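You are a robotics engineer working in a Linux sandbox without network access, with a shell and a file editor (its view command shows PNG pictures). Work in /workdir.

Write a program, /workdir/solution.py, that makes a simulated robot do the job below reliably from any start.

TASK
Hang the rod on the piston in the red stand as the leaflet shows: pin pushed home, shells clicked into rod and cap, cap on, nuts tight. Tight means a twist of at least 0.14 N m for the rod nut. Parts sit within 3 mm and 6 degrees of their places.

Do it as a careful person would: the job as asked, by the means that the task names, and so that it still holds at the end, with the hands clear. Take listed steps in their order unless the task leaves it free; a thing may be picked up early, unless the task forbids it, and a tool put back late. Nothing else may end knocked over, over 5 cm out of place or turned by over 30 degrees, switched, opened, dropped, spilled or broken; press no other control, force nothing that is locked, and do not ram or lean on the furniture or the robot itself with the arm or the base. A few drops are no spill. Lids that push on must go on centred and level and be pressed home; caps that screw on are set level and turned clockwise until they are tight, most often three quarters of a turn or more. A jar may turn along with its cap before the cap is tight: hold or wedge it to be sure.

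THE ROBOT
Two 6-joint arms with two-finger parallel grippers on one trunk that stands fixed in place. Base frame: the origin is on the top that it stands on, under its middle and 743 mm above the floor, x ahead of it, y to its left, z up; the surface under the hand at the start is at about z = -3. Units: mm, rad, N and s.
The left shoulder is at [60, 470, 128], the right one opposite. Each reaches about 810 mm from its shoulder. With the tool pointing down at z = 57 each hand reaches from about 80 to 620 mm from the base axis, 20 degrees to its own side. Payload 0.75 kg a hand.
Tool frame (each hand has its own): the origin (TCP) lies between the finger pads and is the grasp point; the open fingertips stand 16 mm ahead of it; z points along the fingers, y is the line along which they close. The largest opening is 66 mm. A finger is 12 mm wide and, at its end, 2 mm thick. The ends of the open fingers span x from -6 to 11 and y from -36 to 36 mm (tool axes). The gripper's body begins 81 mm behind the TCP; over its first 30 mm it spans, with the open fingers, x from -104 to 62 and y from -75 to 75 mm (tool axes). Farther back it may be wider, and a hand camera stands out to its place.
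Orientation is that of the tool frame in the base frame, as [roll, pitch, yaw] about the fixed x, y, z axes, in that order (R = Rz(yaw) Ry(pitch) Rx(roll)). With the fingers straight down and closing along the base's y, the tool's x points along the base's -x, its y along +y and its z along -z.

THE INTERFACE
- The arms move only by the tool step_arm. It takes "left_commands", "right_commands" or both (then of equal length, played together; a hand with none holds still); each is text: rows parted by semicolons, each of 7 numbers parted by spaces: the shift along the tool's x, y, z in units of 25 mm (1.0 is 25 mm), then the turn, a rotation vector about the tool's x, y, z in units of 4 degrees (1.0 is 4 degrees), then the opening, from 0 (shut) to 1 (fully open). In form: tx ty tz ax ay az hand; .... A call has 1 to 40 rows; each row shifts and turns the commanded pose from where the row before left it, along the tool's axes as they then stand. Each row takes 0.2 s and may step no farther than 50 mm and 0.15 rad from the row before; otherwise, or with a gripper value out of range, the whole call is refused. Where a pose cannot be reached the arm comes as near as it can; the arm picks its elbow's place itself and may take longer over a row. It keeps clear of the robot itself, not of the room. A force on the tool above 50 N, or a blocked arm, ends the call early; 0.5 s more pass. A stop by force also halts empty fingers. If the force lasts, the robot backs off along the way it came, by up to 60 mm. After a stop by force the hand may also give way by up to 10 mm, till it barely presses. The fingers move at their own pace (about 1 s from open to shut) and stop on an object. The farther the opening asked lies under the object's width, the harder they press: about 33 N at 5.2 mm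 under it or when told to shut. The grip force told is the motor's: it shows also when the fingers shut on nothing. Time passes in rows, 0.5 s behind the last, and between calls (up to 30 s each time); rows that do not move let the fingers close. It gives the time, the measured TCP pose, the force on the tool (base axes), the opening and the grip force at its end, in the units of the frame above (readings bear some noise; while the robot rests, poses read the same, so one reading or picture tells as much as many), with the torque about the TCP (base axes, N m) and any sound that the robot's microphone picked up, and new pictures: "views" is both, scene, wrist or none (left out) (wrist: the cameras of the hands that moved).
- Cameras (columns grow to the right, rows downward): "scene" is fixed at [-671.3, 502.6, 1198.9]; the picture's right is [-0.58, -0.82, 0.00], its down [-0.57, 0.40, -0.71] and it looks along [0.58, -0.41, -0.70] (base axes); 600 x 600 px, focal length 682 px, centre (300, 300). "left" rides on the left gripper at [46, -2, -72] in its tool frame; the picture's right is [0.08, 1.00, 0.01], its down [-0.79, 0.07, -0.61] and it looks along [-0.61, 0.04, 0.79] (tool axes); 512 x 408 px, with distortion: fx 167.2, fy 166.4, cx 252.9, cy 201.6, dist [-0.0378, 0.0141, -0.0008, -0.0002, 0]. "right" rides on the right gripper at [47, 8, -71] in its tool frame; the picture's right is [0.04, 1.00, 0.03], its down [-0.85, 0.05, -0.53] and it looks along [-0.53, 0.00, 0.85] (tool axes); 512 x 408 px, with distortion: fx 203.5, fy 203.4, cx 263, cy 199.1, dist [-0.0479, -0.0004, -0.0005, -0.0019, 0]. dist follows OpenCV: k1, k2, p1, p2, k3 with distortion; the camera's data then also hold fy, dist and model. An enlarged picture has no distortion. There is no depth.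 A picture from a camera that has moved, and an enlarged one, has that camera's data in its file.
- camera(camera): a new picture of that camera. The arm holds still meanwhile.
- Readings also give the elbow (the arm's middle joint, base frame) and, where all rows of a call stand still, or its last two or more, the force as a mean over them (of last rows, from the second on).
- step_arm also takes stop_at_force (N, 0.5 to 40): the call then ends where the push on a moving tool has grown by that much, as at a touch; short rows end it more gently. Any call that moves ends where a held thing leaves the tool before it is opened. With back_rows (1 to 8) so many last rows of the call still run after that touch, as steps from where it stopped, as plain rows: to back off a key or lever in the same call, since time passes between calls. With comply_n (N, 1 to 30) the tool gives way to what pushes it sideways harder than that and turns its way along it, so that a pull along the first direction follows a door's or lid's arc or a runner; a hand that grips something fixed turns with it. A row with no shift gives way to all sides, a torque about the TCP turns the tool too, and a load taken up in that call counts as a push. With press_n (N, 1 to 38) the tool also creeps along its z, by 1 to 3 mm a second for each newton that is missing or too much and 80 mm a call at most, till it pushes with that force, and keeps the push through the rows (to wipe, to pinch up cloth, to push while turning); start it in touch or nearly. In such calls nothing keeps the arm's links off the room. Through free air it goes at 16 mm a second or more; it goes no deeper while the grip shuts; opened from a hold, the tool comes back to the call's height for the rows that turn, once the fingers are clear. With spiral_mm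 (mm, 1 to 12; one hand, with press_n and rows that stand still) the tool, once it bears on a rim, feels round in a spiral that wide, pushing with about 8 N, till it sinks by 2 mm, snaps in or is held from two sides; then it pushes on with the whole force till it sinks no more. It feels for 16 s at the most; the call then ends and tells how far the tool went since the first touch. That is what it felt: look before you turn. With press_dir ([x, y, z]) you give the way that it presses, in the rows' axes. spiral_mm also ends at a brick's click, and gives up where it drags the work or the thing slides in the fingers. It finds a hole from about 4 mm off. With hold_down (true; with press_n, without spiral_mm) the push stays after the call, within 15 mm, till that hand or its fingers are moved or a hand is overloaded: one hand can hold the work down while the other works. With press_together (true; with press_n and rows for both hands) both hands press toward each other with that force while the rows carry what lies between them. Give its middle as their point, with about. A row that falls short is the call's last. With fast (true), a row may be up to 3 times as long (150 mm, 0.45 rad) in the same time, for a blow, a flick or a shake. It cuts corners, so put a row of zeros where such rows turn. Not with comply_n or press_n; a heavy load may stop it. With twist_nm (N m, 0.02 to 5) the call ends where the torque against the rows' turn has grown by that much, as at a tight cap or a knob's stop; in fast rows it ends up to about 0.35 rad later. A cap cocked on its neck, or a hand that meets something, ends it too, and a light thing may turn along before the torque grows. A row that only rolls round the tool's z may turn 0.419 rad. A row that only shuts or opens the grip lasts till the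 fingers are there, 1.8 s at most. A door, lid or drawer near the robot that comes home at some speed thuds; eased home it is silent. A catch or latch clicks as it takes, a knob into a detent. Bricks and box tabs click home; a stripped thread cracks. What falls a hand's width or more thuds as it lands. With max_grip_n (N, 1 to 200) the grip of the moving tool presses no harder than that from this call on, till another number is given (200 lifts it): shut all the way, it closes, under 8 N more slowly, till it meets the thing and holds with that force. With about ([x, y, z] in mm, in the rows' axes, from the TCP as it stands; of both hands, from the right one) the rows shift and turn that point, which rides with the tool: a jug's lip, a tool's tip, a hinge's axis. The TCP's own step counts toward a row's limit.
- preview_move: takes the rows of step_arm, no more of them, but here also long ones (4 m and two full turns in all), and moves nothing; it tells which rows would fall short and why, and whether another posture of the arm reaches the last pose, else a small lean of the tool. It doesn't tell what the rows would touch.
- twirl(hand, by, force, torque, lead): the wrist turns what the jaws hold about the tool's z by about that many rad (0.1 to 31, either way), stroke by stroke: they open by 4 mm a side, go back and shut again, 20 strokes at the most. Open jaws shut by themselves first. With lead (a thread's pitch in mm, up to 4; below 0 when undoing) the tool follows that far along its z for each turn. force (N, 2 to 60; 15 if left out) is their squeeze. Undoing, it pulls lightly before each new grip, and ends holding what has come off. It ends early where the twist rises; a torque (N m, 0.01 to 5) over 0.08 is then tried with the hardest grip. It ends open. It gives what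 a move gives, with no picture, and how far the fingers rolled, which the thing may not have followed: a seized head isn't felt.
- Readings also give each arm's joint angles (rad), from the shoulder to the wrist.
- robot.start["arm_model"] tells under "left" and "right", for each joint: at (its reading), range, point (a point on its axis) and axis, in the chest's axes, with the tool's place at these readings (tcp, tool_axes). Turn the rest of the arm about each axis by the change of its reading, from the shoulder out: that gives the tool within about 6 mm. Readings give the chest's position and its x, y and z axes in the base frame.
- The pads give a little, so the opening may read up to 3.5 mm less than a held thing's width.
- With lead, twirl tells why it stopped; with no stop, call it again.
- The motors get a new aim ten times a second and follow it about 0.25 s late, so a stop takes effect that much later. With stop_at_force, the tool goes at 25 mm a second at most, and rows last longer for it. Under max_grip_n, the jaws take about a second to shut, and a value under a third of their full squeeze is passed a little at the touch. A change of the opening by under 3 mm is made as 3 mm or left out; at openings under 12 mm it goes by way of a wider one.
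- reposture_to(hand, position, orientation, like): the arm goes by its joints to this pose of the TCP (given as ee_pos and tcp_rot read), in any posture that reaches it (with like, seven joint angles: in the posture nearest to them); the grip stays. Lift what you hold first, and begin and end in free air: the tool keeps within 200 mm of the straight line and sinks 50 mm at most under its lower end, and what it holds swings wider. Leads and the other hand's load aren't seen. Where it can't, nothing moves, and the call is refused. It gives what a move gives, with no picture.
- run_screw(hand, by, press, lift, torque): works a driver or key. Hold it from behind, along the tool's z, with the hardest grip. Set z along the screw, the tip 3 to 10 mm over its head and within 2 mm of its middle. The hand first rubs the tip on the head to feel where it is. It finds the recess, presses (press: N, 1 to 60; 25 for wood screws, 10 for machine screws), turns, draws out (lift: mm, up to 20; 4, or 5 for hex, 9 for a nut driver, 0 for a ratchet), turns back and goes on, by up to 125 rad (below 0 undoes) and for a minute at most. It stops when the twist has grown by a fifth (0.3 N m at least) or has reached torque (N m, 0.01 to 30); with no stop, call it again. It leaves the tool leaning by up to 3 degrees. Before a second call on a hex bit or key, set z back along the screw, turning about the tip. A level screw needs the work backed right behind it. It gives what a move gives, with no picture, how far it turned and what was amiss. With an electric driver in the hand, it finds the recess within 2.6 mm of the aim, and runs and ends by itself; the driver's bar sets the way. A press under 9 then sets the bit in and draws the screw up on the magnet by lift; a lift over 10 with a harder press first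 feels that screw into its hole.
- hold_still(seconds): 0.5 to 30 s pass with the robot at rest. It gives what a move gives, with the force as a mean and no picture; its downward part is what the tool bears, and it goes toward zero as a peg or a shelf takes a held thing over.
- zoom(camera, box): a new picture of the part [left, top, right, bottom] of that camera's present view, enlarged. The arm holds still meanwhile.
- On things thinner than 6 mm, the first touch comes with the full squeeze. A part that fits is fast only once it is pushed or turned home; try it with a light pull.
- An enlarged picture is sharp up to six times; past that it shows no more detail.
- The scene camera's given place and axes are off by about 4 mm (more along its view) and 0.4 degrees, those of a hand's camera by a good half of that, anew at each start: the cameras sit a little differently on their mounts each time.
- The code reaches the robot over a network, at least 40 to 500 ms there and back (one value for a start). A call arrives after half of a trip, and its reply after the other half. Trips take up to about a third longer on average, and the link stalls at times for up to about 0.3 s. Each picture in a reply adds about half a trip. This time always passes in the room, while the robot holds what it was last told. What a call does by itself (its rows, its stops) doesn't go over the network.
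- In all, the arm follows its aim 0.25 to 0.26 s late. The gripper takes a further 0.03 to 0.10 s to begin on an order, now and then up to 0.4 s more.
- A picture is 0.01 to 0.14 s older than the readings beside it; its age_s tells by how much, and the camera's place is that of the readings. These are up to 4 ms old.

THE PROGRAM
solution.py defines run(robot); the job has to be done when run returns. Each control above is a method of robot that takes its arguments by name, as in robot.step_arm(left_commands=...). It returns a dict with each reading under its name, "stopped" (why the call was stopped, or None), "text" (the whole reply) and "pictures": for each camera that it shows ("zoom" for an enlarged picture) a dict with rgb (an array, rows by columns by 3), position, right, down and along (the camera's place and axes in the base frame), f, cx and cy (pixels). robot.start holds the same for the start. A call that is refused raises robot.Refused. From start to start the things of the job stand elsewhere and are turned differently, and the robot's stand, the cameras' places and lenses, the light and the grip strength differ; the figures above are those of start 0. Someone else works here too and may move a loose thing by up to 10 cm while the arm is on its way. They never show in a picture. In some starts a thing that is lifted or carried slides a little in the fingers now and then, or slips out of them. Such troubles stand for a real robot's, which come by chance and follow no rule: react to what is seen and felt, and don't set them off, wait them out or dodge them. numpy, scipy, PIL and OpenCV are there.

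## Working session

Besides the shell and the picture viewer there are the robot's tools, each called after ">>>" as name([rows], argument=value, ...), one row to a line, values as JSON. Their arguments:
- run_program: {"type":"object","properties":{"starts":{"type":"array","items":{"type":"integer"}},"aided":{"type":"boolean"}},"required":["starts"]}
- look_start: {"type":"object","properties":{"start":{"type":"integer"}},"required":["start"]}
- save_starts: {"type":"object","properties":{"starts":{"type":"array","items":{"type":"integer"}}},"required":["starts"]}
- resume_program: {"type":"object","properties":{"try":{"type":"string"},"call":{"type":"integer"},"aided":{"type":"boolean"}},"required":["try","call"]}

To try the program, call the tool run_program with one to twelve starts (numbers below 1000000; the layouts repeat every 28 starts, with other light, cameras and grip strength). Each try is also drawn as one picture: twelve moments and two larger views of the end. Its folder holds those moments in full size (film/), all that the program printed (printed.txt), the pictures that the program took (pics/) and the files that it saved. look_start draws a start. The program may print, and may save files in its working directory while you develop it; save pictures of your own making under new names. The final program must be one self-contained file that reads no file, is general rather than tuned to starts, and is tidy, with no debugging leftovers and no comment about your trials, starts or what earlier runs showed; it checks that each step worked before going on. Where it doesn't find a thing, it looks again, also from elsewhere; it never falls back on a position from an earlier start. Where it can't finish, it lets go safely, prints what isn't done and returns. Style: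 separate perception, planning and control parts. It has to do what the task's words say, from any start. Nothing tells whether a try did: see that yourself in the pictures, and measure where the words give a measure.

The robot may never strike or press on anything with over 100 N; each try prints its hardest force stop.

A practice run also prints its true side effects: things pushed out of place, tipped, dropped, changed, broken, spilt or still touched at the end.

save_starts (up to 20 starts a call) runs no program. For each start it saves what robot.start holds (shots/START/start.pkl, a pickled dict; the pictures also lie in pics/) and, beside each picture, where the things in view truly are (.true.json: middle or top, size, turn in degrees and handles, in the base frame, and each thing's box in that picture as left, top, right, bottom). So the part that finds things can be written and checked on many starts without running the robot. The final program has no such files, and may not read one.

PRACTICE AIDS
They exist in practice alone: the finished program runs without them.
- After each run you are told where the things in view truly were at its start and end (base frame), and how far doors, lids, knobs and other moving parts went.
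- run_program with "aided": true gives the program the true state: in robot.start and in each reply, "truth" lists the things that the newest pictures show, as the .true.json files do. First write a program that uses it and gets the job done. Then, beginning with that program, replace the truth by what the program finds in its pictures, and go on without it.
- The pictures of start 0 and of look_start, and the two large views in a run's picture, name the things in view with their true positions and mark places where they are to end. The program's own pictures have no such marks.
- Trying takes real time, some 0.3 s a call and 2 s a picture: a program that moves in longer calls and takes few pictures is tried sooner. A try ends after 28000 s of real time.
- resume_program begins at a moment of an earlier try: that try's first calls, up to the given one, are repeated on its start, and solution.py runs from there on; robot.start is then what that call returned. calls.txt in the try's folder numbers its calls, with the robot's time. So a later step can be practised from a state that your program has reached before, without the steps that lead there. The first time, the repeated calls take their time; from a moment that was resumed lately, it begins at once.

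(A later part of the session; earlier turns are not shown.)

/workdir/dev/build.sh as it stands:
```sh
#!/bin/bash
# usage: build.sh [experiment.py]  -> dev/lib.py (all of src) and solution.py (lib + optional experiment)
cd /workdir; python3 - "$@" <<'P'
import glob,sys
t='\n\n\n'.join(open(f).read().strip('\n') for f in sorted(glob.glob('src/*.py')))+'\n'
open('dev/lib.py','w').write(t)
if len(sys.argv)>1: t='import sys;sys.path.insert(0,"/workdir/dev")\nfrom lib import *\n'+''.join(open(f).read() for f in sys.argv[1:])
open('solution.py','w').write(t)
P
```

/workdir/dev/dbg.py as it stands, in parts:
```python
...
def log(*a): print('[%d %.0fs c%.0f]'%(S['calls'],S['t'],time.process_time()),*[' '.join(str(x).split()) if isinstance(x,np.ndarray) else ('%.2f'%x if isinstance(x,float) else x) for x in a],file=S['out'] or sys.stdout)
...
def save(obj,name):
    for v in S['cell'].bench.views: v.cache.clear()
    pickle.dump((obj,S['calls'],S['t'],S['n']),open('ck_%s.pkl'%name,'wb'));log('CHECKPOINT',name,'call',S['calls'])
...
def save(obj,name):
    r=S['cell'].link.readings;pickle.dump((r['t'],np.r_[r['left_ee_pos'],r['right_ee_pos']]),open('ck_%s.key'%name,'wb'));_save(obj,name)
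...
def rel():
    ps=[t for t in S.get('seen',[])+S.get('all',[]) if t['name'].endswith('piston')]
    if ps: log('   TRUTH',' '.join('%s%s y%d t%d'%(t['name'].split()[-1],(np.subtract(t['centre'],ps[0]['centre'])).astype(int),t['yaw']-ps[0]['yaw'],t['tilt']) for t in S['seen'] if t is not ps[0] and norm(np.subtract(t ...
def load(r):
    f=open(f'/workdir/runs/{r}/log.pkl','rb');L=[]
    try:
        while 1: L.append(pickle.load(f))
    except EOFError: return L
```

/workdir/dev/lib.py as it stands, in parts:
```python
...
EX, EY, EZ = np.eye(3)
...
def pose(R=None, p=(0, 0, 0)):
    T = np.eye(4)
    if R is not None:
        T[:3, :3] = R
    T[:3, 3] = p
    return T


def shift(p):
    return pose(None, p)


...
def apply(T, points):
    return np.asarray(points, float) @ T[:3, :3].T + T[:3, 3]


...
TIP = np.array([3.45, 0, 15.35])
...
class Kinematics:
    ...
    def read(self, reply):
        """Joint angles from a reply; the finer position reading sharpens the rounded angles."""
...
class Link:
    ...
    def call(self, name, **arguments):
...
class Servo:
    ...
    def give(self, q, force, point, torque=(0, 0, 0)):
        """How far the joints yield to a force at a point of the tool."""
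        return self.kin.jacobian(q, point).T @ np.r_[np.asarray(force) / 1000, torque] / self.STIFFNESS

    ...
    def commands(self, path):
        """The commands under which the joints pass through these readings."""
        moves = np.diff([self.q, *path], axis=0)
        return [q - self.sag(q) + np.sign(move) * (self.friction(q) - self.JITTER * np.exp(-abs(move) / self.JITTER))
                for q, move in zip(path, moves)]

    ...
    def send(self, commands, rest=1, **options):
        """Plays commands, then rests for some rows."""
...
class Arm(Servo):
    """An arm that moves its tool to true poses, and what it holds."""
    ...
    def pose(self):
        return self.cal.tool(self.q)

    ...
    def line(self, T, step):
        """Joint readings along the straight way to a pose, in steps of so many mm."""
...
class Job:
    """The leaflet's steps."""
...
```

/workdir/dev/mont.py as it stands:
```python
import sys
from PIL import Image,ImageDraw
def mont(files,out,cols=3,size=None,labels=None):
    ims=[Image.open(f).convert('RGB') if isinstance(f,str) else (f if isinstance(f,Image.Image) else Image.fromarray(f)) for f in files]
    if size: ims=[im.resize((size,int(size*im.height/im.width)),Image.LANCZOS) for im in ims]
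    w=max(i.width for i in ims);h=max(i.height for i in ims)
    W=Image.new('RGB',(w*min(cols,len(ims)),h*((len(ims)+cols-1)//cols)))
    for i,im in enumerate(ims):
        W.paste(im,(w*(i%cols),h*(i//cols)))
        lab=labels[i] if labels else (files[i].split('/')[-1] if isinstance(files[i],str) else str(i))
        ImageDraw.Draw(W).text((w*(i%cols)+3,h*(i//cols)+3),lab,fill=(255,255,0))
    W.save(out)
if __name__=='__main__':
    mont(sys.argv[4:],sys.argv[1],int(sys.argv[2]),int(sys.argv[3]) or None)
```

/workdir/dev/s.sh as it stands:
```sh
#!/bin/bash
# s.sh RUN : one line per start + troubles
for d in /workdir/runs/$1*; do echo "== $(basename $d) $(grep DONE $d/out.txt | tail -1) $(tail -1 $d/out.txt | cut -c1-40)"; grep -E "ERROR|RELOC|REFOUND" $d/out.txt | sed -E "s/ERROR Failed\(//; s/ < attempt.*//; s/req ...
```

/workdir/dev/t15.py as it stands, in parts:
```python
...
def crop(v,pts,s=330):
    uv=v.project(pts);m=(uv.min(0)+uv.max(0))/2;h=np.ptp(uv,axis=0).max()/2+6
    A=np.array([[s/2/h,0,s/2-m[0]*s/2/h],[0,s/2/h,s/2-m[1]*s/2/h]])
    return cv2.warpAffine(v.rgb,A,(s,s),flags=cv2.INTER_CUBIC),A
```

```bash
cd /workdir; dev/s.sh 037 7 150
```

```text
== 037_start68 [1160 2088s c334] DONE pin checked [1164 2104s c334] END
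[420 705s] 'the right arm stopped: stopped in row 24 (right hand): the held thing left the tool; the commanded pose is now the measured one') check < 
[447 746s] REFOUND cap [ 246.42 -103.65 7.23] [-1. 0. -0.01]
[524 902s] 'the nut is not where it should be') measure < sight < approach < pick < acquire < relocate < arrange < fetch < present < start_nut < <lamb
[556 956s] REFOUND nut [49.89 66.81 2.43] [-0.01 0.01 1. ]
[593 1034s] RELOCATED nut [ 69.09 109.05 3.05]
== 037_start72 [1152 1975s c243] DONE pin checked [1156 1990s c243] END
[343 595s] 'the right arm stopped: stopped in row 9 (right hand): the held thing left the tool; the commanded pose is now the measured one') check < s
[370 630s] REFOUND shell [ 298.6 -429.81 9.03] [-1. -0. -0.]
[375 647s] 'the shell is not where it should be') measure < sight < approach < pick < acquire < relocate < arrange < fetch < present < lay_shell < fit
[399 683s] REFOUND shell [ 364.17 -395.46 8.86] [-1. -0. 0.]
[441 758s] RELOCATED shell [352.39 -8.6 10.52]
[456 779s] 'the right arm stopped: stopped in row 6 (right hand): the held thing left the tool; the commanded pose is now the measured one') check < s
[482 819s] REFOUND shell [350.74 -14.97 10.93] [ 0. -0.02 1. ]
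== 037_start74 [1015 1814s c208] DONE pin checked [1018 1826s c209] END
[468 802s] 'the right arm stopped: out of reach') check < send < follow < traverse < travel < travel < approach < pick < acquire < fetch < present < s
== 037_start75 [1056 1713s c206] DONE pin checked [1059 1730s c206] END
== 037_start78 [1140 2057s c247] DONE pin checked [1141 2067s c247] END
[331 653s] REFOUND cap [ 199.59 -195.13 9.05] [-0. 0.01 1. ]
[627 1089s] RELOCATED nut [377.13 -26.79 2.82]
[704 1203s] 'the right arm stopped: out of reach') check < send < follow < traverse < travel < travel < tighten < tighten_nut < <lambda>
== 037_start79 [1181 1936s c232] DONE pin checked [1186 1949s c233] END
[213 379s] 'the robot refused reposture_to: it found no way there; nothing moved') call < traverse < travel < acquire < fetch < present < start_pin
[371 620s] 'the right arm stopped: stopped in row 8 (right hand): the held thing left the tool; the commanded pose is now the measured one') check < s
[398 675s] REFOUND shell [ 42.79 -210. 8.28] [ 0.01 -0.01 1. ]
[594 955s] 'the nut does not go onto its stud') start_nut < <lambda>
[687 1082s] 'the nut does not go onto its stud') start_nut < <lambda>
== 037_start80 [1166 2399s c245] DONE pin checked [1170 2416s c245] END
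[304 647s] RELOCATED shell [346.18 130.62 2.66]
[631 1236s] 'the right arm cannot move straight there') line < slide < let_go < stroke < start_nut < <lambda>
[1013 2072s] 'the left arm stopped: stopped in row 8 (left hand): the held thing left the tool; the commanded pose is now the measured one') check < s
[1057 2157s] 'the rod does not stand straight') straighten
[1077 2197s] 'the rod does not stand straight') straighten
[1097 2238s] 'the rod does not stand straight') straighten
[1117 2291s] 'the rod does not stand straight') straighten
== 037_start81 [273 475s c136] DONE pin started [582 977s c154] END
[303 527s] 'the pin does not go home') drive_pin
[334 577s] 'the pin does not go home') drive_pin
[371 637s] 'the pin does not go home') drive_pin
[397 674s] 'the pin does not go home') drive_pin
[437 738s] 'the pin does not go home') drive_pin
[472 789s] 'the pin does not go home') drive_pin
[500 831s] 'the pin does not go home') drive_pin
== 037_start82 [1033 1650s c207] DONE pin checked [1036 1666s c207] END
== 037_start83 [979 1677s c210] DONE pin checked [982 1696s c211] END
```

```bash
cd /workdir; cat dev/p.sh; dev/p.sh 037_start81 240 400 'settle|measure_base|travel' 190; echo; grep -h "^.*push\|inspect pin" runs/037_start81/out.txt | tail -6 | cut -c1-190; echo; dev/p.sh 037_start80 995 1166 'settle|travel|fit' 190
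```

```text
#!/bin/bash
# p.sh RUN_startN from to [exclude] [width]
awk -F'[][ ]' "\$2>=$2 && \$2<=$3" /workdir/runs/$1/out.txt | grep -v -E "${4:-XXX}" | sed -E 's/ [0-9]+s c[0-9]+//; s/ sl \[.*//; s/:[0-9]+//g; s/ \(the readings are.*measured one//; s/ERROR Failed//' | cut -c1-${5:-150}; echo
[241] fit44 align pin sc 0.52 [193, 195, 118] [-1.3 0.7 -0.36 -0.21 0.34 0.19]
[241] align pin in stand [-62.17 -0.06 40.67 -60.11 0.31 0.27] w 17.40
[255] push left 11 missing 0.24 e 18.67 err [-0.25 0.47 0.98] deg 0.83 F [-17.8, 0.4, 1.9]
[267] push left 12 missing 1.51 e 19.00 err [-1.51 0.13 0.58] deg 1.06 F [-18.6, 1.8, 4.8]
[273] fit46 inspect pin sc 0.49 [144, 160, 135] [ 0.44 -0.07 -0.09 -0. 0.15 0.74]
[273] inspect pin in stand [-31.32 -0.07 41.07 -0. 0.15 0.74]
[273]    TRUTH rod[ 1 -1 73] y180 t1 pin[-31  -1   2] y91 t90
[273] DONE pin started
[273] CHECKPOINT 3 call 273
[297] push right 12 missing 29.43 e 19.00 err [-29.4 -1.28 -0.58] deg 0.33 F [-18.7, -0.5, -3.7]
[299] push right 2 missing 33.00 e 19.00 err [-32.98 -0.88 0.03] deg 0.29 F [-18.5, -1.5, -3.6]
[303] fit48 inspect pin sc 0.48 [78, 142] [ 0.71 0.63 -0.3 0. -0.51 -1.3 ]
[303] inspect pin in stand [-30.29 0.63 40.87 0. -0.51 -1.3 ]
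[303] ('the pin does not go home') require < drive_pin < attempt
[303]    TRUTH rod[ 2 -1 73] y182 t1 pin[-30   0   2] y88 t91
[326] push right 10 missing 28.00 e 19.00 err [-27.96 -1.89 -1.05] deg 0.56 F [-19.9, -2.8, 1.5]
[330] push right 4 missing 30.63 e 19.00 err [-30.63 -0.52 0.1 ] deg 0.56 F [-18.8, 3.2, -4.1]
[334] fit50 inspect pin sc 0.48 [76, 140] [ 0.89 0.63 -0.3 -0. -0.61 -1.41]
[334] inspect pin in stand [-27.74 0.63 40.87 -0. -0.61 -1.41]
[334] ('the pin does not go home') require < drive_pin < attempt
[334]    TRUTH rod[ 2 -1 73] y182 t2 pin[-28   0   2] y87 t91
[363] push right 11 missing 26.00 e 19.00 err [-26. -0.62 0.37] deg 0.21 F [-17.3, -4.3, 1.4]
[367] push right 4 missing 27.95 e 19.00 err [-27.96 -0.05 0.9 ] deg 0.57 F [-18.4, -3.1, 3.0]
[371] fit52 inspect pin sc 0.53 [137] [ 1.31 0.57 -0.3 0. -0.44 -1.17]
[371] inspect pin in stand [-24.64 0.57 40.86 0. -0.44 -1.17]
[371] ('the pin does not go home') require < drive_pin < attempt
[371]    TRUTH rod[ 2 -1 73] y181 t1 pin[-25   0   2] y88 t90
[390] push right 11 missing 23.04 e 19.00 err [-23.02 -1. -0.15] deg 0.20 F [-19.8, -0.5, -4.5]
[393] push right 3 missing 25.17 e 19.00 err [-25.14 -1.12 -0.13] deg 0.47 F [-18.1, -4.2, 4.4]
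[397] fit54 inspect pin sc 0.51 [134] [ 1.18 0.56 -0.3 -0. -0.28 -1.26]
[397] inspect pin in stand [-21.99 0.56 40.87 -0. -0.28 -1.26]
[397] ('the pin does not go home') require < drive_pin < attempt
[397]    TRUTH rod[ 2 -1 73] y181 t1 pin[-22   0   2] y88 t90


[573 947s c153] fit70 inspect pin sc 0.24 [117] [ 0.6 0.22 -0.12 -0. -0.31 -0.04] sl [0.06]
[573 947s c153] fit71 inspect pin sc 0.43 [116] [ 0.86 0.47 -0.24 0. -0.06 -2.39] sl [0.03]
[573 947s c154] fit72 inspect pin sc 0.44 [115] [-0.06 -0.02 0.01 0. 0.1 -0.27] sl [0.01]
[573 947s c154] fit73 inspect pin sc 0.18 [55] [ 6.52 0.14 -0.02 0. 2.78 -0.07] sl [0.]
[573 947s c154] fit74 inspect pin sc 0.16 [56] [ 0.01 -0.03 0.02 0. 0.16 0.03] sl [0.01]
[573 947s c154] inspect pin in stand [-4.67 0.45 40.94 0. 0.04 -2.66]

[997] nutlook h 0.33 yaw 48.03 rod [ 0.12 -0.04 -7.33]
[997]    TRUTH rod[ 1  0 75] y-180 t0 pin[0 0 3] y-90 t90 cap[  0   0 143] y-180 t180 shell[  0   0 116] y0 t0 shell[  0   0 139] y-1 t180 nut[  7  29 157] y-241 t0 nut[ -6 -30 157] y-244 t0
[997] DONE first nut tight
[997] CHECKPOINT 12 call 997
[1008] nutlook h 0.59 yaw 0.88 rod [ 0.08 -0.1 -7.45]
[1012] grip nut left dw -0.40
[1013]   >> step_arm stopped in row 8 (left hand): the held thing left the tool; the commanded pose is now the measured one
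[1013] ('the left arm stopped: stopped in row 8 (left hand): the held thing left the tool; the commanded pose is now the measured one') check < send < turn < stroke < tighten < tighten_nut <
[1013]    TRUTH rod[ 1  0 75] y-180 t0 pin[0 0 3] y-90 t90 cap[  0   0 143] y-180 t180 shell[  0   0 116] y0 t0 shell[  0   0 139] y-1 t180 nut[  7  29 157] y-241 t0 nut[ -6 -30 157] y-244 t
[1026] nutlook h 1.35 yaw 57.52 rod [ 0.56 -0.11 -7.2 ]
[1032] grip nut left dw -0.20
[1036] stroke peak 0.43 42
[1039] nutlook h 0.20 yaw 47.03 rod [ 0.11 -0.14 -8.31]
[1039]    TRUTH rod[ 0  0 75] y-180 t0 pin[0 0 3] y-90 t90 cap[  0  -1 143] y-180 t180 shell[  0   0 116] y0 t0 shell[  0   0 139] y0 t180 nut[  7  29 157] y-253 t0 nut[ -7 -30 157] y-244 t0
[1039] DONE second nut tight
[1039] CHECKPOINT 13 call 1039
[1049] push left 2 missing -0.25 e 0.00 err [-0.46 -0.51 -0.25] deg 0.08 F [0.7, -8.9, 0.4]
[1050] grip rod left dw -0.10
[1057] inspect rod in stand [ 0.48 -0.94 41.38 -0.27 -0.4 -3.09]
[1057] ('the rod does not stand straight') require < straighten < attempt
[1057]    TRUTH rod[ 0  0 75] y-180 t0 pin[0 0 3] y-90 t90 cap[  0  -1 143] y-180 t180 shell[  0   0 116] y0 t0 shell[  0  -1 139] y0 t180 nut[  5  29 157] y-252 t0 nut[ -5 -31 157] y-244 t0
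[1069] push left 3 missing 0.31 e 2.00 err [-0.33 -0.14 0.37] deg 0.21 F [1.8, -5.6, 0.1]
[1070] grip rod left dw -0.10
[1077] inspect rod in stand [ 0.26 -0.24 41.78 0.07 -0.27 -2.61]
[1077] ('the rod does not stand straight') require < straighten < attempt
[1077]    TRUTH rod[ 0  0 75] y-180 t0 pin[0 0 3] y-90 t90 cap[  0  -1 143] y-181 t180 shell[  0   0 116] y-1 t0 shell[  0  -1 139] y-1 t180 nut[  4  29 157] y-253 t0 nut[ -5 -31 157] y-244 
[1089] push left 3 missing -0.74 e 1.50 err [-0.66 0.83 -0.96] deg 0.19 F [1.4, -6.9, 0.9]
[1090] grip rod left dw -0.10
[1097] inspect rod in stand [ 0.33 -0.41 41.58 0.13 -0.2 -2.56]
[1097] ('the rod does not stand straight') require < straighten < attempt
[1097]    TRUTH rod[ 0  0 75] y-180 t0 pin[0 0 3] y-90 t90 cap[  0  -1 143] y-180 t180 shell[  0  -1 116] y-1 t0 shell[  0  -1 139] y-1 t180 nut[  4  29 157] y-253 t0 nut[ -4 -31 157] y-244 
[1107] push right 2 missing -0.52 e 0.00 err [ 0.41 -0.43 -0.64] deg 0.19 F [-0.8, -4.6, -1.2]
[1108] grip rod right dw -0.10
[1117] inspect rod in stand [ 0.26 0.57 41.24 0.24 -0.07 -2.8 ]
[1117] ('the rod does not stand straight') require < straighten < attempt
[1117]    TRUTH rod[ 0  0 75] y-180 t0 pin[0 0 3] y-90 t90 cap[  0  -1 143] y-180 t180 shell[  0   0 116] y0 t0 shell[  0  -1 139] y-1 t180 nut[  5  30 157] y-253 t0 nut[ -4 -30 157] y-244 t
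[1128] push right 2 missing -0.32 e 0.00 err [-0.25 -0.62 -0.51] deg 0.28 F [1.1, -2.9, 1.1]
[1129] grip rod right dw -0.10
[1136] inspect rod in stand [-1.57 1.3 41.99 0.6 0.42 -1.19]
[1136]    TRUTH rod[ 0  0 75] y-180 t0 pin[0 0 3] y-90 t90 cap[  0   0 143] y-180 t180 shell[  0   0 116] y0 t0 shell[  0   0 139] y0 t180 nut[  5  30 157] y-253 t0 nut[ -4 -30 157] y-244 t0
[1136] DONE rod set straight
[1136] CHECKPOINT 14 call 1136
[1141] inspect pin in stand [-2.01 0.29 42.2 -0. 0.89 -0.36]
[1154] push left 4 missing 0.16 e 1.50 err [-0.16 -0.07 0.26] deg 0.46 F [-2.5, -1.4, 2.6]
[1159] push left 5 missing 2.20 e 4.50 err [-2.3 -0.92 0.51] deg 0.33 F [-5.1, -3.8, -5.3]
[1166] inspect pin in stand [-1.26 0.64 41.94 0. 0.98 -1.76]
[1166]    TRUTH rod[ 0  0 75] y-180 t0 pin[0 0 3] y-90 t90 cap[  0  -1 143] y-180 t180 shell[  0   0 116] y0 t0 shell[  0  -1 139] y0 t180 nut[  4  30 157] y-252 t0 nut[ -4 -30 157] y-243 t0
[1166] DONE pin checked
[1166] CHECKPOINT 15 call 1166
```

```bash
cd /workdir/dev; cat tl.py | head -12; python3 tl.py 037_start81 3 l 243 267 | cut -c1-110; python3 tl.py 037_start81 3 r 284 299 | cut -c1-110; grep -h -A1 ">>.*reach" ../runs/037_start7[48]/out.txt | cut -c1-330
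```

```text
"""tl.py RUN ck l|r from to : tip path in the bore's frame, with force"""
from dbg import *
r,ck,h,a,b=sys.argv[1:6];c=pickle.load(open(f'/workdir/runs/{r}/ck_{ck}.pkl','rb'))[0].cell;arm=c.arms[h=='r'];B=inv(c.kit.bore());o=[]
for n,i,k,x in load(r):
    if int(a)<=i<=int(b) and n=='step_arm' and arm.hand+'_commands' in k:
        p=apply(B@arm.cal.tool(arm.kin.read(x)),TIP);F=B[:3,:3]@x[arm.hand+'_wrist_force'];o.append('%.1f,%.1f,%.1f|%.0f,%.0f,%.0f'%(*p,*F))
print(*o)
-68.4,-5.1,-1.1|-2,3,-2 -67.6,-4.5,-2.1|1,2,1 -65.6,-4.3,-3.3|-1,-0,-4 -64.6,-4.2,-2.9|-1,-1,-5 -64.7,-4.3,-2.
-67.5,6.4,-4.5|1,0,-5 -69.3,7.1,-4.0|1,-5,3 -68.0,6.6,-5.3|-1,2,-6 -66.4,6.9,-3.6|-2,1,-5 -66.5,7.0,-3.4|-1,-5
[468 802s c153]   >> step_arm right hand out of reach, approached as far as the arm can: row 15 (row 15: the arm can't take that pose from this posture; short by 11.0 mm and 0.052 rad)
[468 802s c153] ERROR Failed('the right arm stopped: out of reach') check:1678 < send:1671 < follow:1686 < traverse:1703 < travel:1898 < travel:1896 < approach:2214 < pick:2223 < acquire:2263 < fetch:2298 < present:2480 < start_nut:2727 < <lambda>:2429 < attempt:2441
--
[704 1203s c210]   >> step_arm right hand out of reach, approached as far as the arm can: row 28 (row 28: the arm can't take that pose from this posture; short by 4.0 mm and 0.017 rad)
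[704 1203s c210] ERROR Failed('the right arm stopped: out of reach') check:1678 < send:1671 < follow:1686 < traverse:1703 < travel:1898 < travel:1896 < tighten:2390 < tighten_nut:2741 < <lambda>:2431 < attempt:2441
```

```bash
cd /workdir/dev; python3 tl.py 037_start81 3 l 243 267; python3 tl.py 037_start81 3 r 284 299; cat > /tmp/l.py <<'E'
from dbg import *
for r,a in (('037_start74',468),('037_start78',704)):
    c=pickle.load(open(f'/workdir/runs/{r}/ck_3.pkl','rb'))[0].cell;arm=c.arms[1]
    for n,i,k,x in load(r):
        if a-3<=i<=a and 'right_joint angles' in x: print(i,n,arm.kin.read(x),k.get('right_commands','').count(';')+1)
print(arm.kin.low,arm.kin.high)
E
PYTHONPATH=.:$PYTHONPATH python3 /tmp/l.py
```

```text
-68.4,-5.1,-1.1|-2,3,-2 -67.6,-4.5,-2.1|1,2,1 -65.6,-4.3,-3.3|-1,-0,-4 -64.6,-4.2,-2.9|-1,-1,-5 -64.7,-4.3,-2.8|-3,-1,-4 -64.7,-4.3,-2.7|-4,1,-5 -64.7,-4.2,-2.6|-8,1,-4 -64.6,-4.2,-2.5|-9,2,-3 -64.6,-4.4,-2.2|-13,2,-4 -58.9,-4.4,-1.7|-15,-3,-4 -58.7,-4.7,-1.4|-16,-3,-5 -58.4,-4.7,-1.3|-15,-3,-4 -54.9,-4.4,-1.2|-18,1,2 -52.9,-4.1,-1.1|-17,1,2 -51.1,-4.5,-1.0|-18,2,2 -49.9,-4.2,-1.1|-19,2,3 -48.8,-4.1,-1.1|-19,1,1 -45.6,-4.6,-0.8|-18,3,0 -43.9,-4.7,-1.1|-18,2,2 -43.1,-4.8,-1.5|-18,1,1 -41.1,-4.6,-1.5|-19,2,2 -39.4,-4.3,-1.5|-18,1,2 -38.4,-4.7,-1.5|-19,5,1 -38.4,-4.8,-1.4|-19,2,6 -38.4,-4.8,-1.4|-19,2,5
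-67.5,6.4,-4.5|1,0,-5 -69.3,7.1,-4.0|1,-5,3 -68.0,6.6,-5.3|-1,2,-6 -66.4,6.9,-3.6|-2,1,-5 -66.5,7.0,-3.4|-1,-5,3 -66.7,7.5,-4.2|-1,-4,3 -66.6,8.2,-3.7|-5,1,1 -66.5,7.6,-4.1|-8,4,-6 -66.2,7.3,-4.2|-11,1,2 -66.1,7.1,-4.2|-16,2,1 -65.6,6.6,-5.0|-18,0,3 -65.2,6.7,-4.8|-19,1,-4 -65.2,6.7,-4.8|-19,0,-4 -65.1,6.8,-4.8|-19,0,-4 -65.1,6.8,-4.8|-18,0,-4 -65.2,7.3,-4.1|-19,-1,-4
467 step_arm [ 2.16 -1.25  1.66  0.22  0.95 -0.37] 40
468 step_arm [ 1.43 -0.88  1.58 -0.04  1.33 -0.1 ] 37
703 step_arm [1.23 0.29 1.15 0.08 1.7  2.9 ] 1
704 step_arm [-0.98 -0.74  1.34  0.76  1.87 -0.22] 37
[-3.05 -1.82  0.03 -3.05 -1.83 -3.05] [3.05 1.22 3.11 3.05 2.2  3.05]
```

```bash
cd /workdir; python3 -c "
from PIL import Image
im=Image.open('runs/036_start76/film.png');print(im.size)
w,h=im.size
im.crop((0,int(h*0.55),w,h)).save('view/a.png')"; ls runs/036_start76/film; python3 - <<'E'
import json,glob
f=glob.glob('/workdir/shots/22/pics/*scene*.true.json')+glob.glob('/workdir/shots/22/*scene*.true.json')
d=json.load(open(f[0]));d=d if isinstance(d,list) else d.get('things',d)
for t in d:
    if 'piston' in t['name'] or 'pin' in t['name']: print(t)
E
```

```text
(1280, 1000)
00_0s.png
01_26s.png
02_51s.png
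03_91s.png
04_119s.png
05_187s.png
06_220s.png
07_278s.png
08_347s.png
09_453s.png
10_587s.png
11_715s.png
{'name': 'wrist pin', 'centre': [186.0, 313.0, 14.0], 'size': [19.0, 19.0, 61.0], 'yaw': -93.0, 'tilt': 90, 'foot_top_z': [5.0, 24.0], 'box': [219, 244, 252, 263]}
{'name': 'bare piston', 'centre': [182.0, -7.0, 31.0], 'size': [77.0, 77.0, 55.0], 'yaw': 177.0, 'tilt': 0, 'foot_top_z': [4.0, 59.0], 'box': [298, 327, 331, 379]}
```

View /workdir/view/a.png

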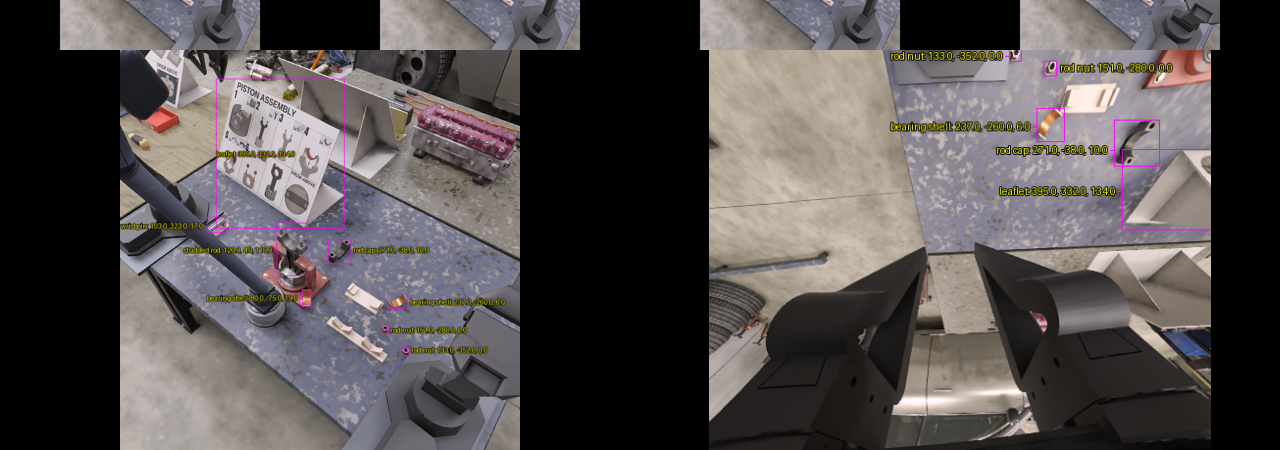

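```bash
cd /workdir; ls view | head -40; ls pics | head; ls runs | head -30 | tr '\n' ' '; ls runs/036_start76/pics | head -70 | tr '\n' ' '
```

```text
a.jpg
a.png
b.png
ov0.png
ov1.png
ov2.png
ov3.png
ov4.png
003_start4 004_start4 005_start4 006_start12 006_start4 006_start8 007_start4 008_start4 009_start15 009_start22 010_start26 010_start4 011_start26 011_start4 012_start1 012_start4 012_start9 014_start10 014_start15 014_start4 015_start10 016_start10 017_start10 018_start10 019_start10 020_start10 021_start10 022_start10 023_start10 024_start10 000_left.json 000_left.png 000_right.json 000_right.png 000_scene.json 000_scene.png 007_zoom.json 007_zoom.png 008_zoom.json 008_zoom.png 009_zoom.json 009_zoom.png 010_zoom.json 010_zoom.png 011_zoom.json 011_zoom.png 012_zoom.json 012_zoom.png 015_left.json 015_left.png 019_zoom.json 019_zoom.png 021_zoom.json 021_zoom.png 023_zoom.json 023_zoom.png 025_left.json 025_left.png 027_left.json 027_left.png 031_left.json 031_left.png 034_left.json 034_left.png 038_left.json 038_left.png 041_left.json 041_left.png 043_left.json 043_left.png 047_right.json 047_right.png 051_zoom.json 051_zoom.png 053_zoom.json 053_zoom.png 056_zoom.json 056_zoom.png 057_right.json 057_right.png 060_right.json 060_right.png 063_right.json 063_right.png 066_right.json 066_right.png 070_right.json 070_right.png 073_right.json 073_right.png 075_right.json 075_right.png 080_left.json 080_left.png 081_zoom.json 081_zoom.png 083_right.json 083_right.png 084_zoom.json 084_zoom.png 
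```

```bash
cd /workdir; ls runs/003_start4/pics runs/004_start4/pics | grep png | tr '\n' ' '; python3 dev/mont.py view/a.png 3 420 runs/036_start76/pics/012_zoom.png runs/036_start76/pics/081_zoom.png runs/036_start76/pics/085_zoom.png
```

```text
000_left.png 000_right.png 000_scene.png 001_zoom.png 002_zoom.png 003_zoom.png 004_zoom.png 005_zoom.png 006_zoom.png 008_zoom.png 009_zoom.png 010_zoom.png 011_zoom.png 012_zoom.png 013_zoom.png 015_zoom.png 016_zoom.png 000_left.png 000_right.png 000_scene.png 068_right.png 070_zoom.png 071_right.png 072_zoom.png 073_right.png 075_zoom.png 076_right.png 077_zoom.png 078_right.png 080_zoom.png 081_right.png Traceback (most recent call last):
  File "/workdir/dev/mont.py", line 14, in <module>
    mont(sys.argv[4:],sys.argv[1],int(sys.argv[2]),int(sys.argv[3]) or None)
    ~~~~^^^^^^^^^^^^^^^^^^^^^^^^^^^^^^^^^^^^^^^^^^^^^^^^^^^^^^^^^^^^^^^^^^^^
  File "/workdir/dev/mont.py", line 4, in mont
    ims=[Image.open(f).convert('RGB') if isinstance(f,str) else (f if isinstance(f,Image.Image) else Image.fromarray(f)) for f in files]
         ~~~~~~~~~~^^^
    fp = builtins.open(filename, "rb")
FileNotFoundError: [Errno 2] No such file or directory: 'runs/036_start76/pics/085_zoom.png'
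```

View /workdir/view/a.png

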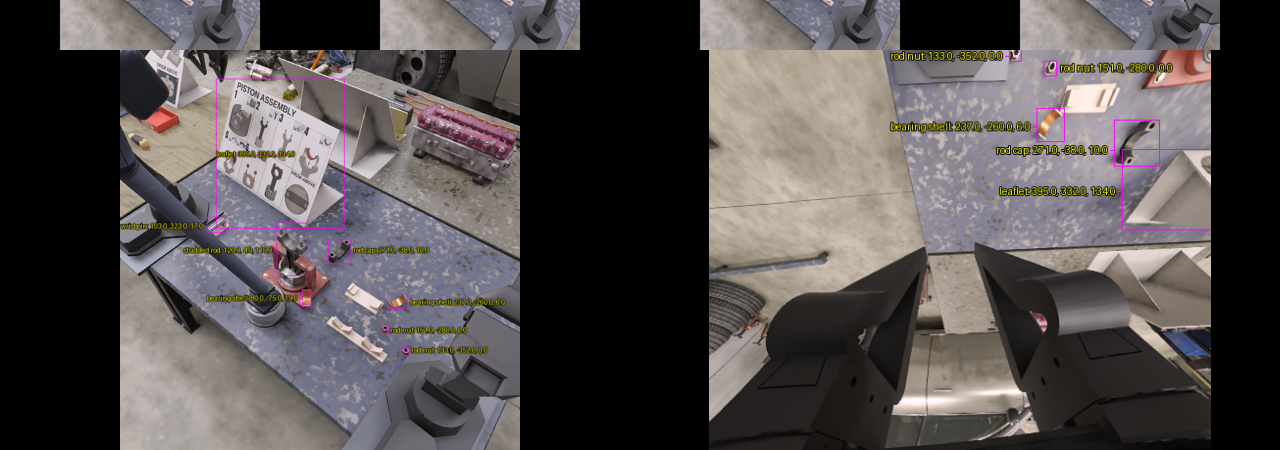

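```bash
cd /workdir; python3 dev/mont.py view/b.png 3 450 runs/003_start4/pics/001_zoom.png runs/036_start76/pics/081_zoom.png runs/036_start76/pics/084_zoom.png
```

```text
(no output)
```

View /workdir/view/b.png

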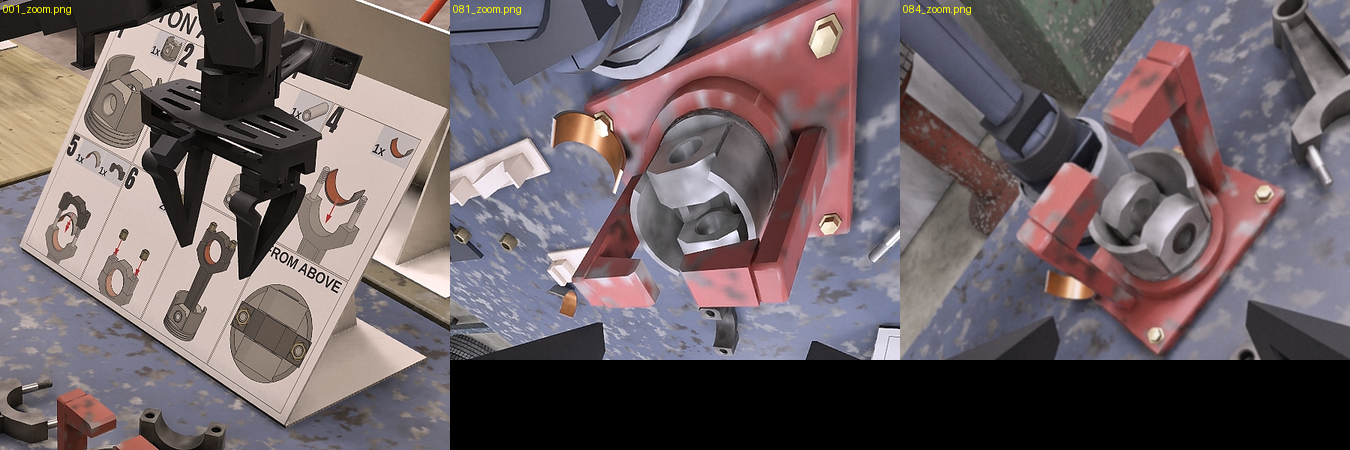

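```bash
cd /workdir; for d in runs/03[0-7]_*; do [ -f $d/out.txt ] && awk -v n=${d##*start} '/align pin/{f=1} f&&/push/{e=$10; s=s" "int(e)} /DONE pin pushed/{exit} END{if(s)printf "%s:%s | ", n, substr(s,1,18)}' $d/out.txt; done; echo; grep -h -i "blocked" runs/*/out.txt | cut -c1-260 | sort | uniq | head -8
```

```text
10: 0 0 0 | 15: 0 0 0 0 | 28: 0 0 0 0 0 0 0 | 36: 0 0 0 0 0 0 0 0 | 28: 0 19 0 3 0 | 29: 11 14 13 13 11 14 | 30: 5 8 5 8 0 | 31: 14 16 13 16 0 | 35: 1 0 2 5 0 | 36: 1 2 0 3 0 | 37: 0 2 0 0 19 16 16  | 4: 5 6 4 7 0 | 32: 5 16 4 7 0 | 35: 1 1 0 3 0 | 61: 5 7 5 8 0 | 67: 5 10 8 11 1 4 0 | 68: 13 19 17 19 15 18 | 69: 1 0 0 3 0 | 70: 0 1 0 3 0 | 71: 5 4 4 7 1 4 0 | 72: 2 11 2 5 0 | 73: 0 1 0 3 1 4 1 4 0 | 74: 5 4 6 9 0 | 75: 17 19 18 19 0 | 77: 3 5 3 6 0 | 68: 13 13 16 19 0 | 72: 0 2 0 3 0 | 74: 0 0 0 3 0 | 75: 16 18 16 19 0 | 78: 6 6 10 13 0 | 79: 5 6 4 7 0 | 80: 2 2 1 4 0 | 81: 19 18 19 19 19 19 | 82: 3 3 5 8 0 | 83: 13 17 15 18 0 | 
[1869 4459s c817]   >> step_arm stops so far: 1 | stopped in row 30 (left hand): the arm was blocked; the commanded pose is now the measured one
[1871 4472s c817]   >> step_arm stops so far: 2 | stopped in row 16 (left hand): the arm was blocked; the commanded pose is now the measured one
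[1872 4480s c817]   >> step_arm stops so far: 3 | stopped in row 34 (left hand): the arm was blocked; the commanded pose is now the measured one
[1874 4492s c817]   >> step_arm stops so far: 4 | stopped in row 11 (left hand): the arm was blocked; the commanded pose is now the measured one
[1879 4509s c818]   >> step_arm left hand out of reach, approached as far as the arm can: row 31 (row 31: joint 6 at its end (1 is at the shoulder); short by 6.0 mm and 0.052 rad) | stops so far: 5 | stopped in row 32 (left hand): the arm was blocked; the comm
[1883 4525s c818]   >> step_arm stops so far: 6 | stopped in row 40 (left hand): the arm was blocked (hand on the other arm); the commanded pose is now the measured one
[1884 4534s c819]   >> step_arm stops so far: 7 | stopped in row 40 (left hand): the arm was blocked; the commanded pose is now the measured one
[1885 4543s c819]   >> step_arm stops so far: 8 | stopped in row 40 (left hand): the arm was blocked; the commanded pose is now the measured one
```

```bash
cd /workdir/dev; cat > e13.py <<'E'
_run=run
def run(robot):
    global LAST;LAST=4
    P=Arm.push
    def push(arm,T,d,force,*a,**k):
        r=P(arm,T,d,force,*a,**k)
        for eff,rest in ((22,3),(25,3),(28,3),(28,8),(33,3),(33,8)):
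            miss=(apply(T,TIP)-apply(arm.pose(),TIP))@d
            if miss<0.5: break
            aim=shift(-miss*d)@T
            try: arm.send([arm.commands(arm.line(aim,1000))[-1]+eff*arm.give(arm.q,d-0.1*EZ,TIP)],rest)
            except Failed as e: log('F',e)
            log('shove',eff,rest,'err',apply(arm.pose(),TIP)-apply(T,TIP),arm.link.readings[arm.hand+'_wrist_force'])
            arm.link.call('camera',camera='scene');rel()
        return (apply(T,TIP)-apply(arm.pose(),TIP))@d
    Arm.push=push;Job.TRIES=1
    _run(robot)
E
cd ..; dev/build.sh dev/e11.py dev/e13.py
```

```text
(no output)
```

>>> resume_program(try="037_start81", call=273, aided=true)

```text
start 81: the program ran to its end; ended at 562 s after 52 calls; force stops 0; side effects: none; picture: runs/038_start81/film.png
truly, at the start (base frame, mm): studded rod middle [182.0, 144.0, 2.0], turned 171.0 degrees; wrist pin middle [151.0, 310.0, 13.0], turned -88.0 degrees; rod cap middle [305.0, -47.0, 7.0], turned -98.0 degrees; bearing shell middle [343.0, -229.0, 2.0], turned -60.0 degrees; bearing shell middle [248.0, -437.0, 2.0], turned -69.0 degrees; rod nut middle [307.0, -158.0, -3.0], turned -13.0 degrees; rod nut middle [403.0, -146.0, -3.0], turned 82.0 degrees; leaflet middle [461.0, 231.0, 128.0], turned -76.0 degrees; bare piston middle [171.0, -10.0, 30.0], turned -178.0 degrees; lead chart middle [762.0, 309.0, 128.0], turned 92.0 degrees
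truly, at the end (base frame, mm): studded rod middle [172.0, -11.0, 103.0], turned 1.0 degrees; wrist pin middle [172.0, -10.0, 32.0], turned -89.0 degrees; rod cap middle [305.0, -47.0, 7.0], turned -98.0 degrees; bearing shell middle [343.0, -229.0, 2.0], turned -60.0 degrees; bearing shell middle [248.0, -437.0, 2.0], turned -69.0 degrees; rod nut middle [307.0, -158.0, -3.0], turned -13.0 degrees; rod nut middle [403.0, -146.0, -3.0], turned 82.0 degrees; leaflet middle [461.0, 231.0, 128.0], turned -76.0 degrees
```

```bash
cd /workdir; dev/p.sh $(ls runs | tail -1) 273 400 'settle|fit|travel' 170
```

```text
[273] resumed /workdir/runs/037_start81/ck_3.key -1.00
[296] shove 22 3 err [-27.24 -1.46 -0.98] [-19.3, 0.5, -3.3]
[297]    TRUTH rod[ 2 -1 74] y181 t1 pin[-28   0   3] y87 t90
[298]   >> step_arm stops so far: 1 | stopped in row 3 (right hand): the arm was blocked (hand on something outside); the commanded pose is now the measured one
[298] F the right arm stopped: stopped in row 3 (right hand): the arm was blocked (hand on something outside); the commanded pose is now the measured one
[298] shove 25 3 err [-27.36 -0.56 -0.1 ] [-0.7, 2.5, 0.4]
[299]    TRUTH rod[ 2 -1 73] y181 t1 pin[-28   0   2] y87 t91
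[300]   >> step_arm stops so far: 2 | stopped in row 5 (right hand): the arm was blocked (hand on something outside); the commanded pose is now the measured one
[300] F the right arm stopped: stopped in row 5 (right hand): the arm was blocked (hand on something outside); the commanded pose is now the measured one
[300] shove 28 3 err [-19.03 -3.09 -1.14] [0.3, 0.8, 1.7]
[301]    TRUTH rod[ 2 -1 73] y181 t1 pin[-16   0   2] y90 t90
[302]   >> step_arm stops so far: 2
[302] shove 28 8 err [ 1.37 -5.18 -2.46] [-20.1, 1.0, -1.7]
[303]    TRUTH rod[ 1 -1 73] y180 t1 pin[1 0 2] y90 t90
[303] push right 19 missing -1.21 e 19.00 err [ 1.37 -5.18 -2.46] deg 3.60 F [-20.1, 1.0, -1.7]
[304]   >> step_arm stops so far: 2
[305]   >> step_arm stops so far: 2
[306]   >> step_arm stops so far: 2
[307]   >> step_arm stops so far: 2
[307] shove 22 3 err [-1.62 0.28 0.15] [-20.7, 7.7, -1.2]
[308]    TRUTH rod[ 4 -1 73] y180 t2 pin[0 0 3] y93 t88
[309]   >> step_arm stops so far: 3 | stopped in row 3 (right hand): the arm was blocked (hand on something outside); the commanded pose is now the measured one
[309] F the right arm stopped: stopped in row 3 (right hand): the arm was blocked (hand on something outside); the commanded pose is now the measured one
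[309] shove 25 3 err [-2.6 1.28 -0.41] [0.0, 2.3, -0.5]
[310]    TRUTH rod[ 1 -1 73] y180 t1 pin[0 0 2] y90 t90
[311]   >> step_arm stops so far: 4 | stopped in row 5 (right hand): the arm was blocked (hand on something outside); the commanded pose is now the measured one
[311] F the right arm stopped: stopped in row 5 (right hand): the arm was blocked (hand on something outside); the commanded pose is now the measured one
[311] shove 28 3 err [-2.38 -3.05 -3.38] [-0.5, 0.4, 1.2]
[312]    TRUTH rod[ 1 -1 73] y180 t1 pin[1 0 2] y91 t90
[313]   >> step_arm stops so far: 5 | stopped in row 5 (right hand): the arm was blocked (hand on something outside); the commanded pose is now the measured one
[313] F the right arm stopped: stopped in row 5 (right hand): the arm was blocked (hand on something outside); the commanded pose is now the measured one
[313] shove 28 8 err [-2.42 -2.27 -2.9 ] [0.3, 1.6, 1.0]
[314]    TRUTH rod[ 1 -1 73] y180 t1 pin[1 0 2] y90 t90
[315]   >> step_arm stops so far: 6 | stopped in row 5 (right hand): the arm was blocked (hand on something outside); the commanded pose is now the measured one
[315] F the right arm stopped: stopped in row 5 (right hand): the arm was blocked (hand on something outside); the commanded pose is now the measured one
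[315] shove 33 3 err [-2.31 -2.39 -3.01] [-1.0, 1.7, 0.6]
[316]    TRUTH rod[ 1 -1 73] y180 t1 pin[1 0 2] y90 t90
[317]   >> step_arm stops so far: 7 | stopped in row 5 (right hand): the arm was blocked (hand on something outside); the commanded pose is now the measured one
[317] F the right arm stopped: stopped in row 5 (right hand): the arm was blocked (hand on something outside); the commanded pose is now the measured one
[317] shove 33 8 err [-2.36 -2.72 -3.46] [0.1, 2.2, 1.0]
[318]    TRUTH rod[ 1 -1 73] y180 t1 pin[1 0 2] y90 t90
[318] push right 15 missing 2.44 e 19.00 err [-2.36 -2.72 -3.46] deg 1.12 F [0.1, 2.2, 1.0]
[319]   >> step_arm stops so far: 7
[320]   >> step_arm stops so far: 7
[322] inspect pin in stand [ 0.64 -0.02 41.11 0. -0.38 -0.61]
[322]    TRUTH rod[ 1 -1 73] y180 t1 pin[1 0 2] y90 t90
[322] DONE pin pushed home
[322] CHECKPOINT 4 call 322
[323]   >> step_arm stops so far: 7
[324]   >> reposture_to stops so far: 7
[325]   >> step_arm stops so far: 7
[325] END
```

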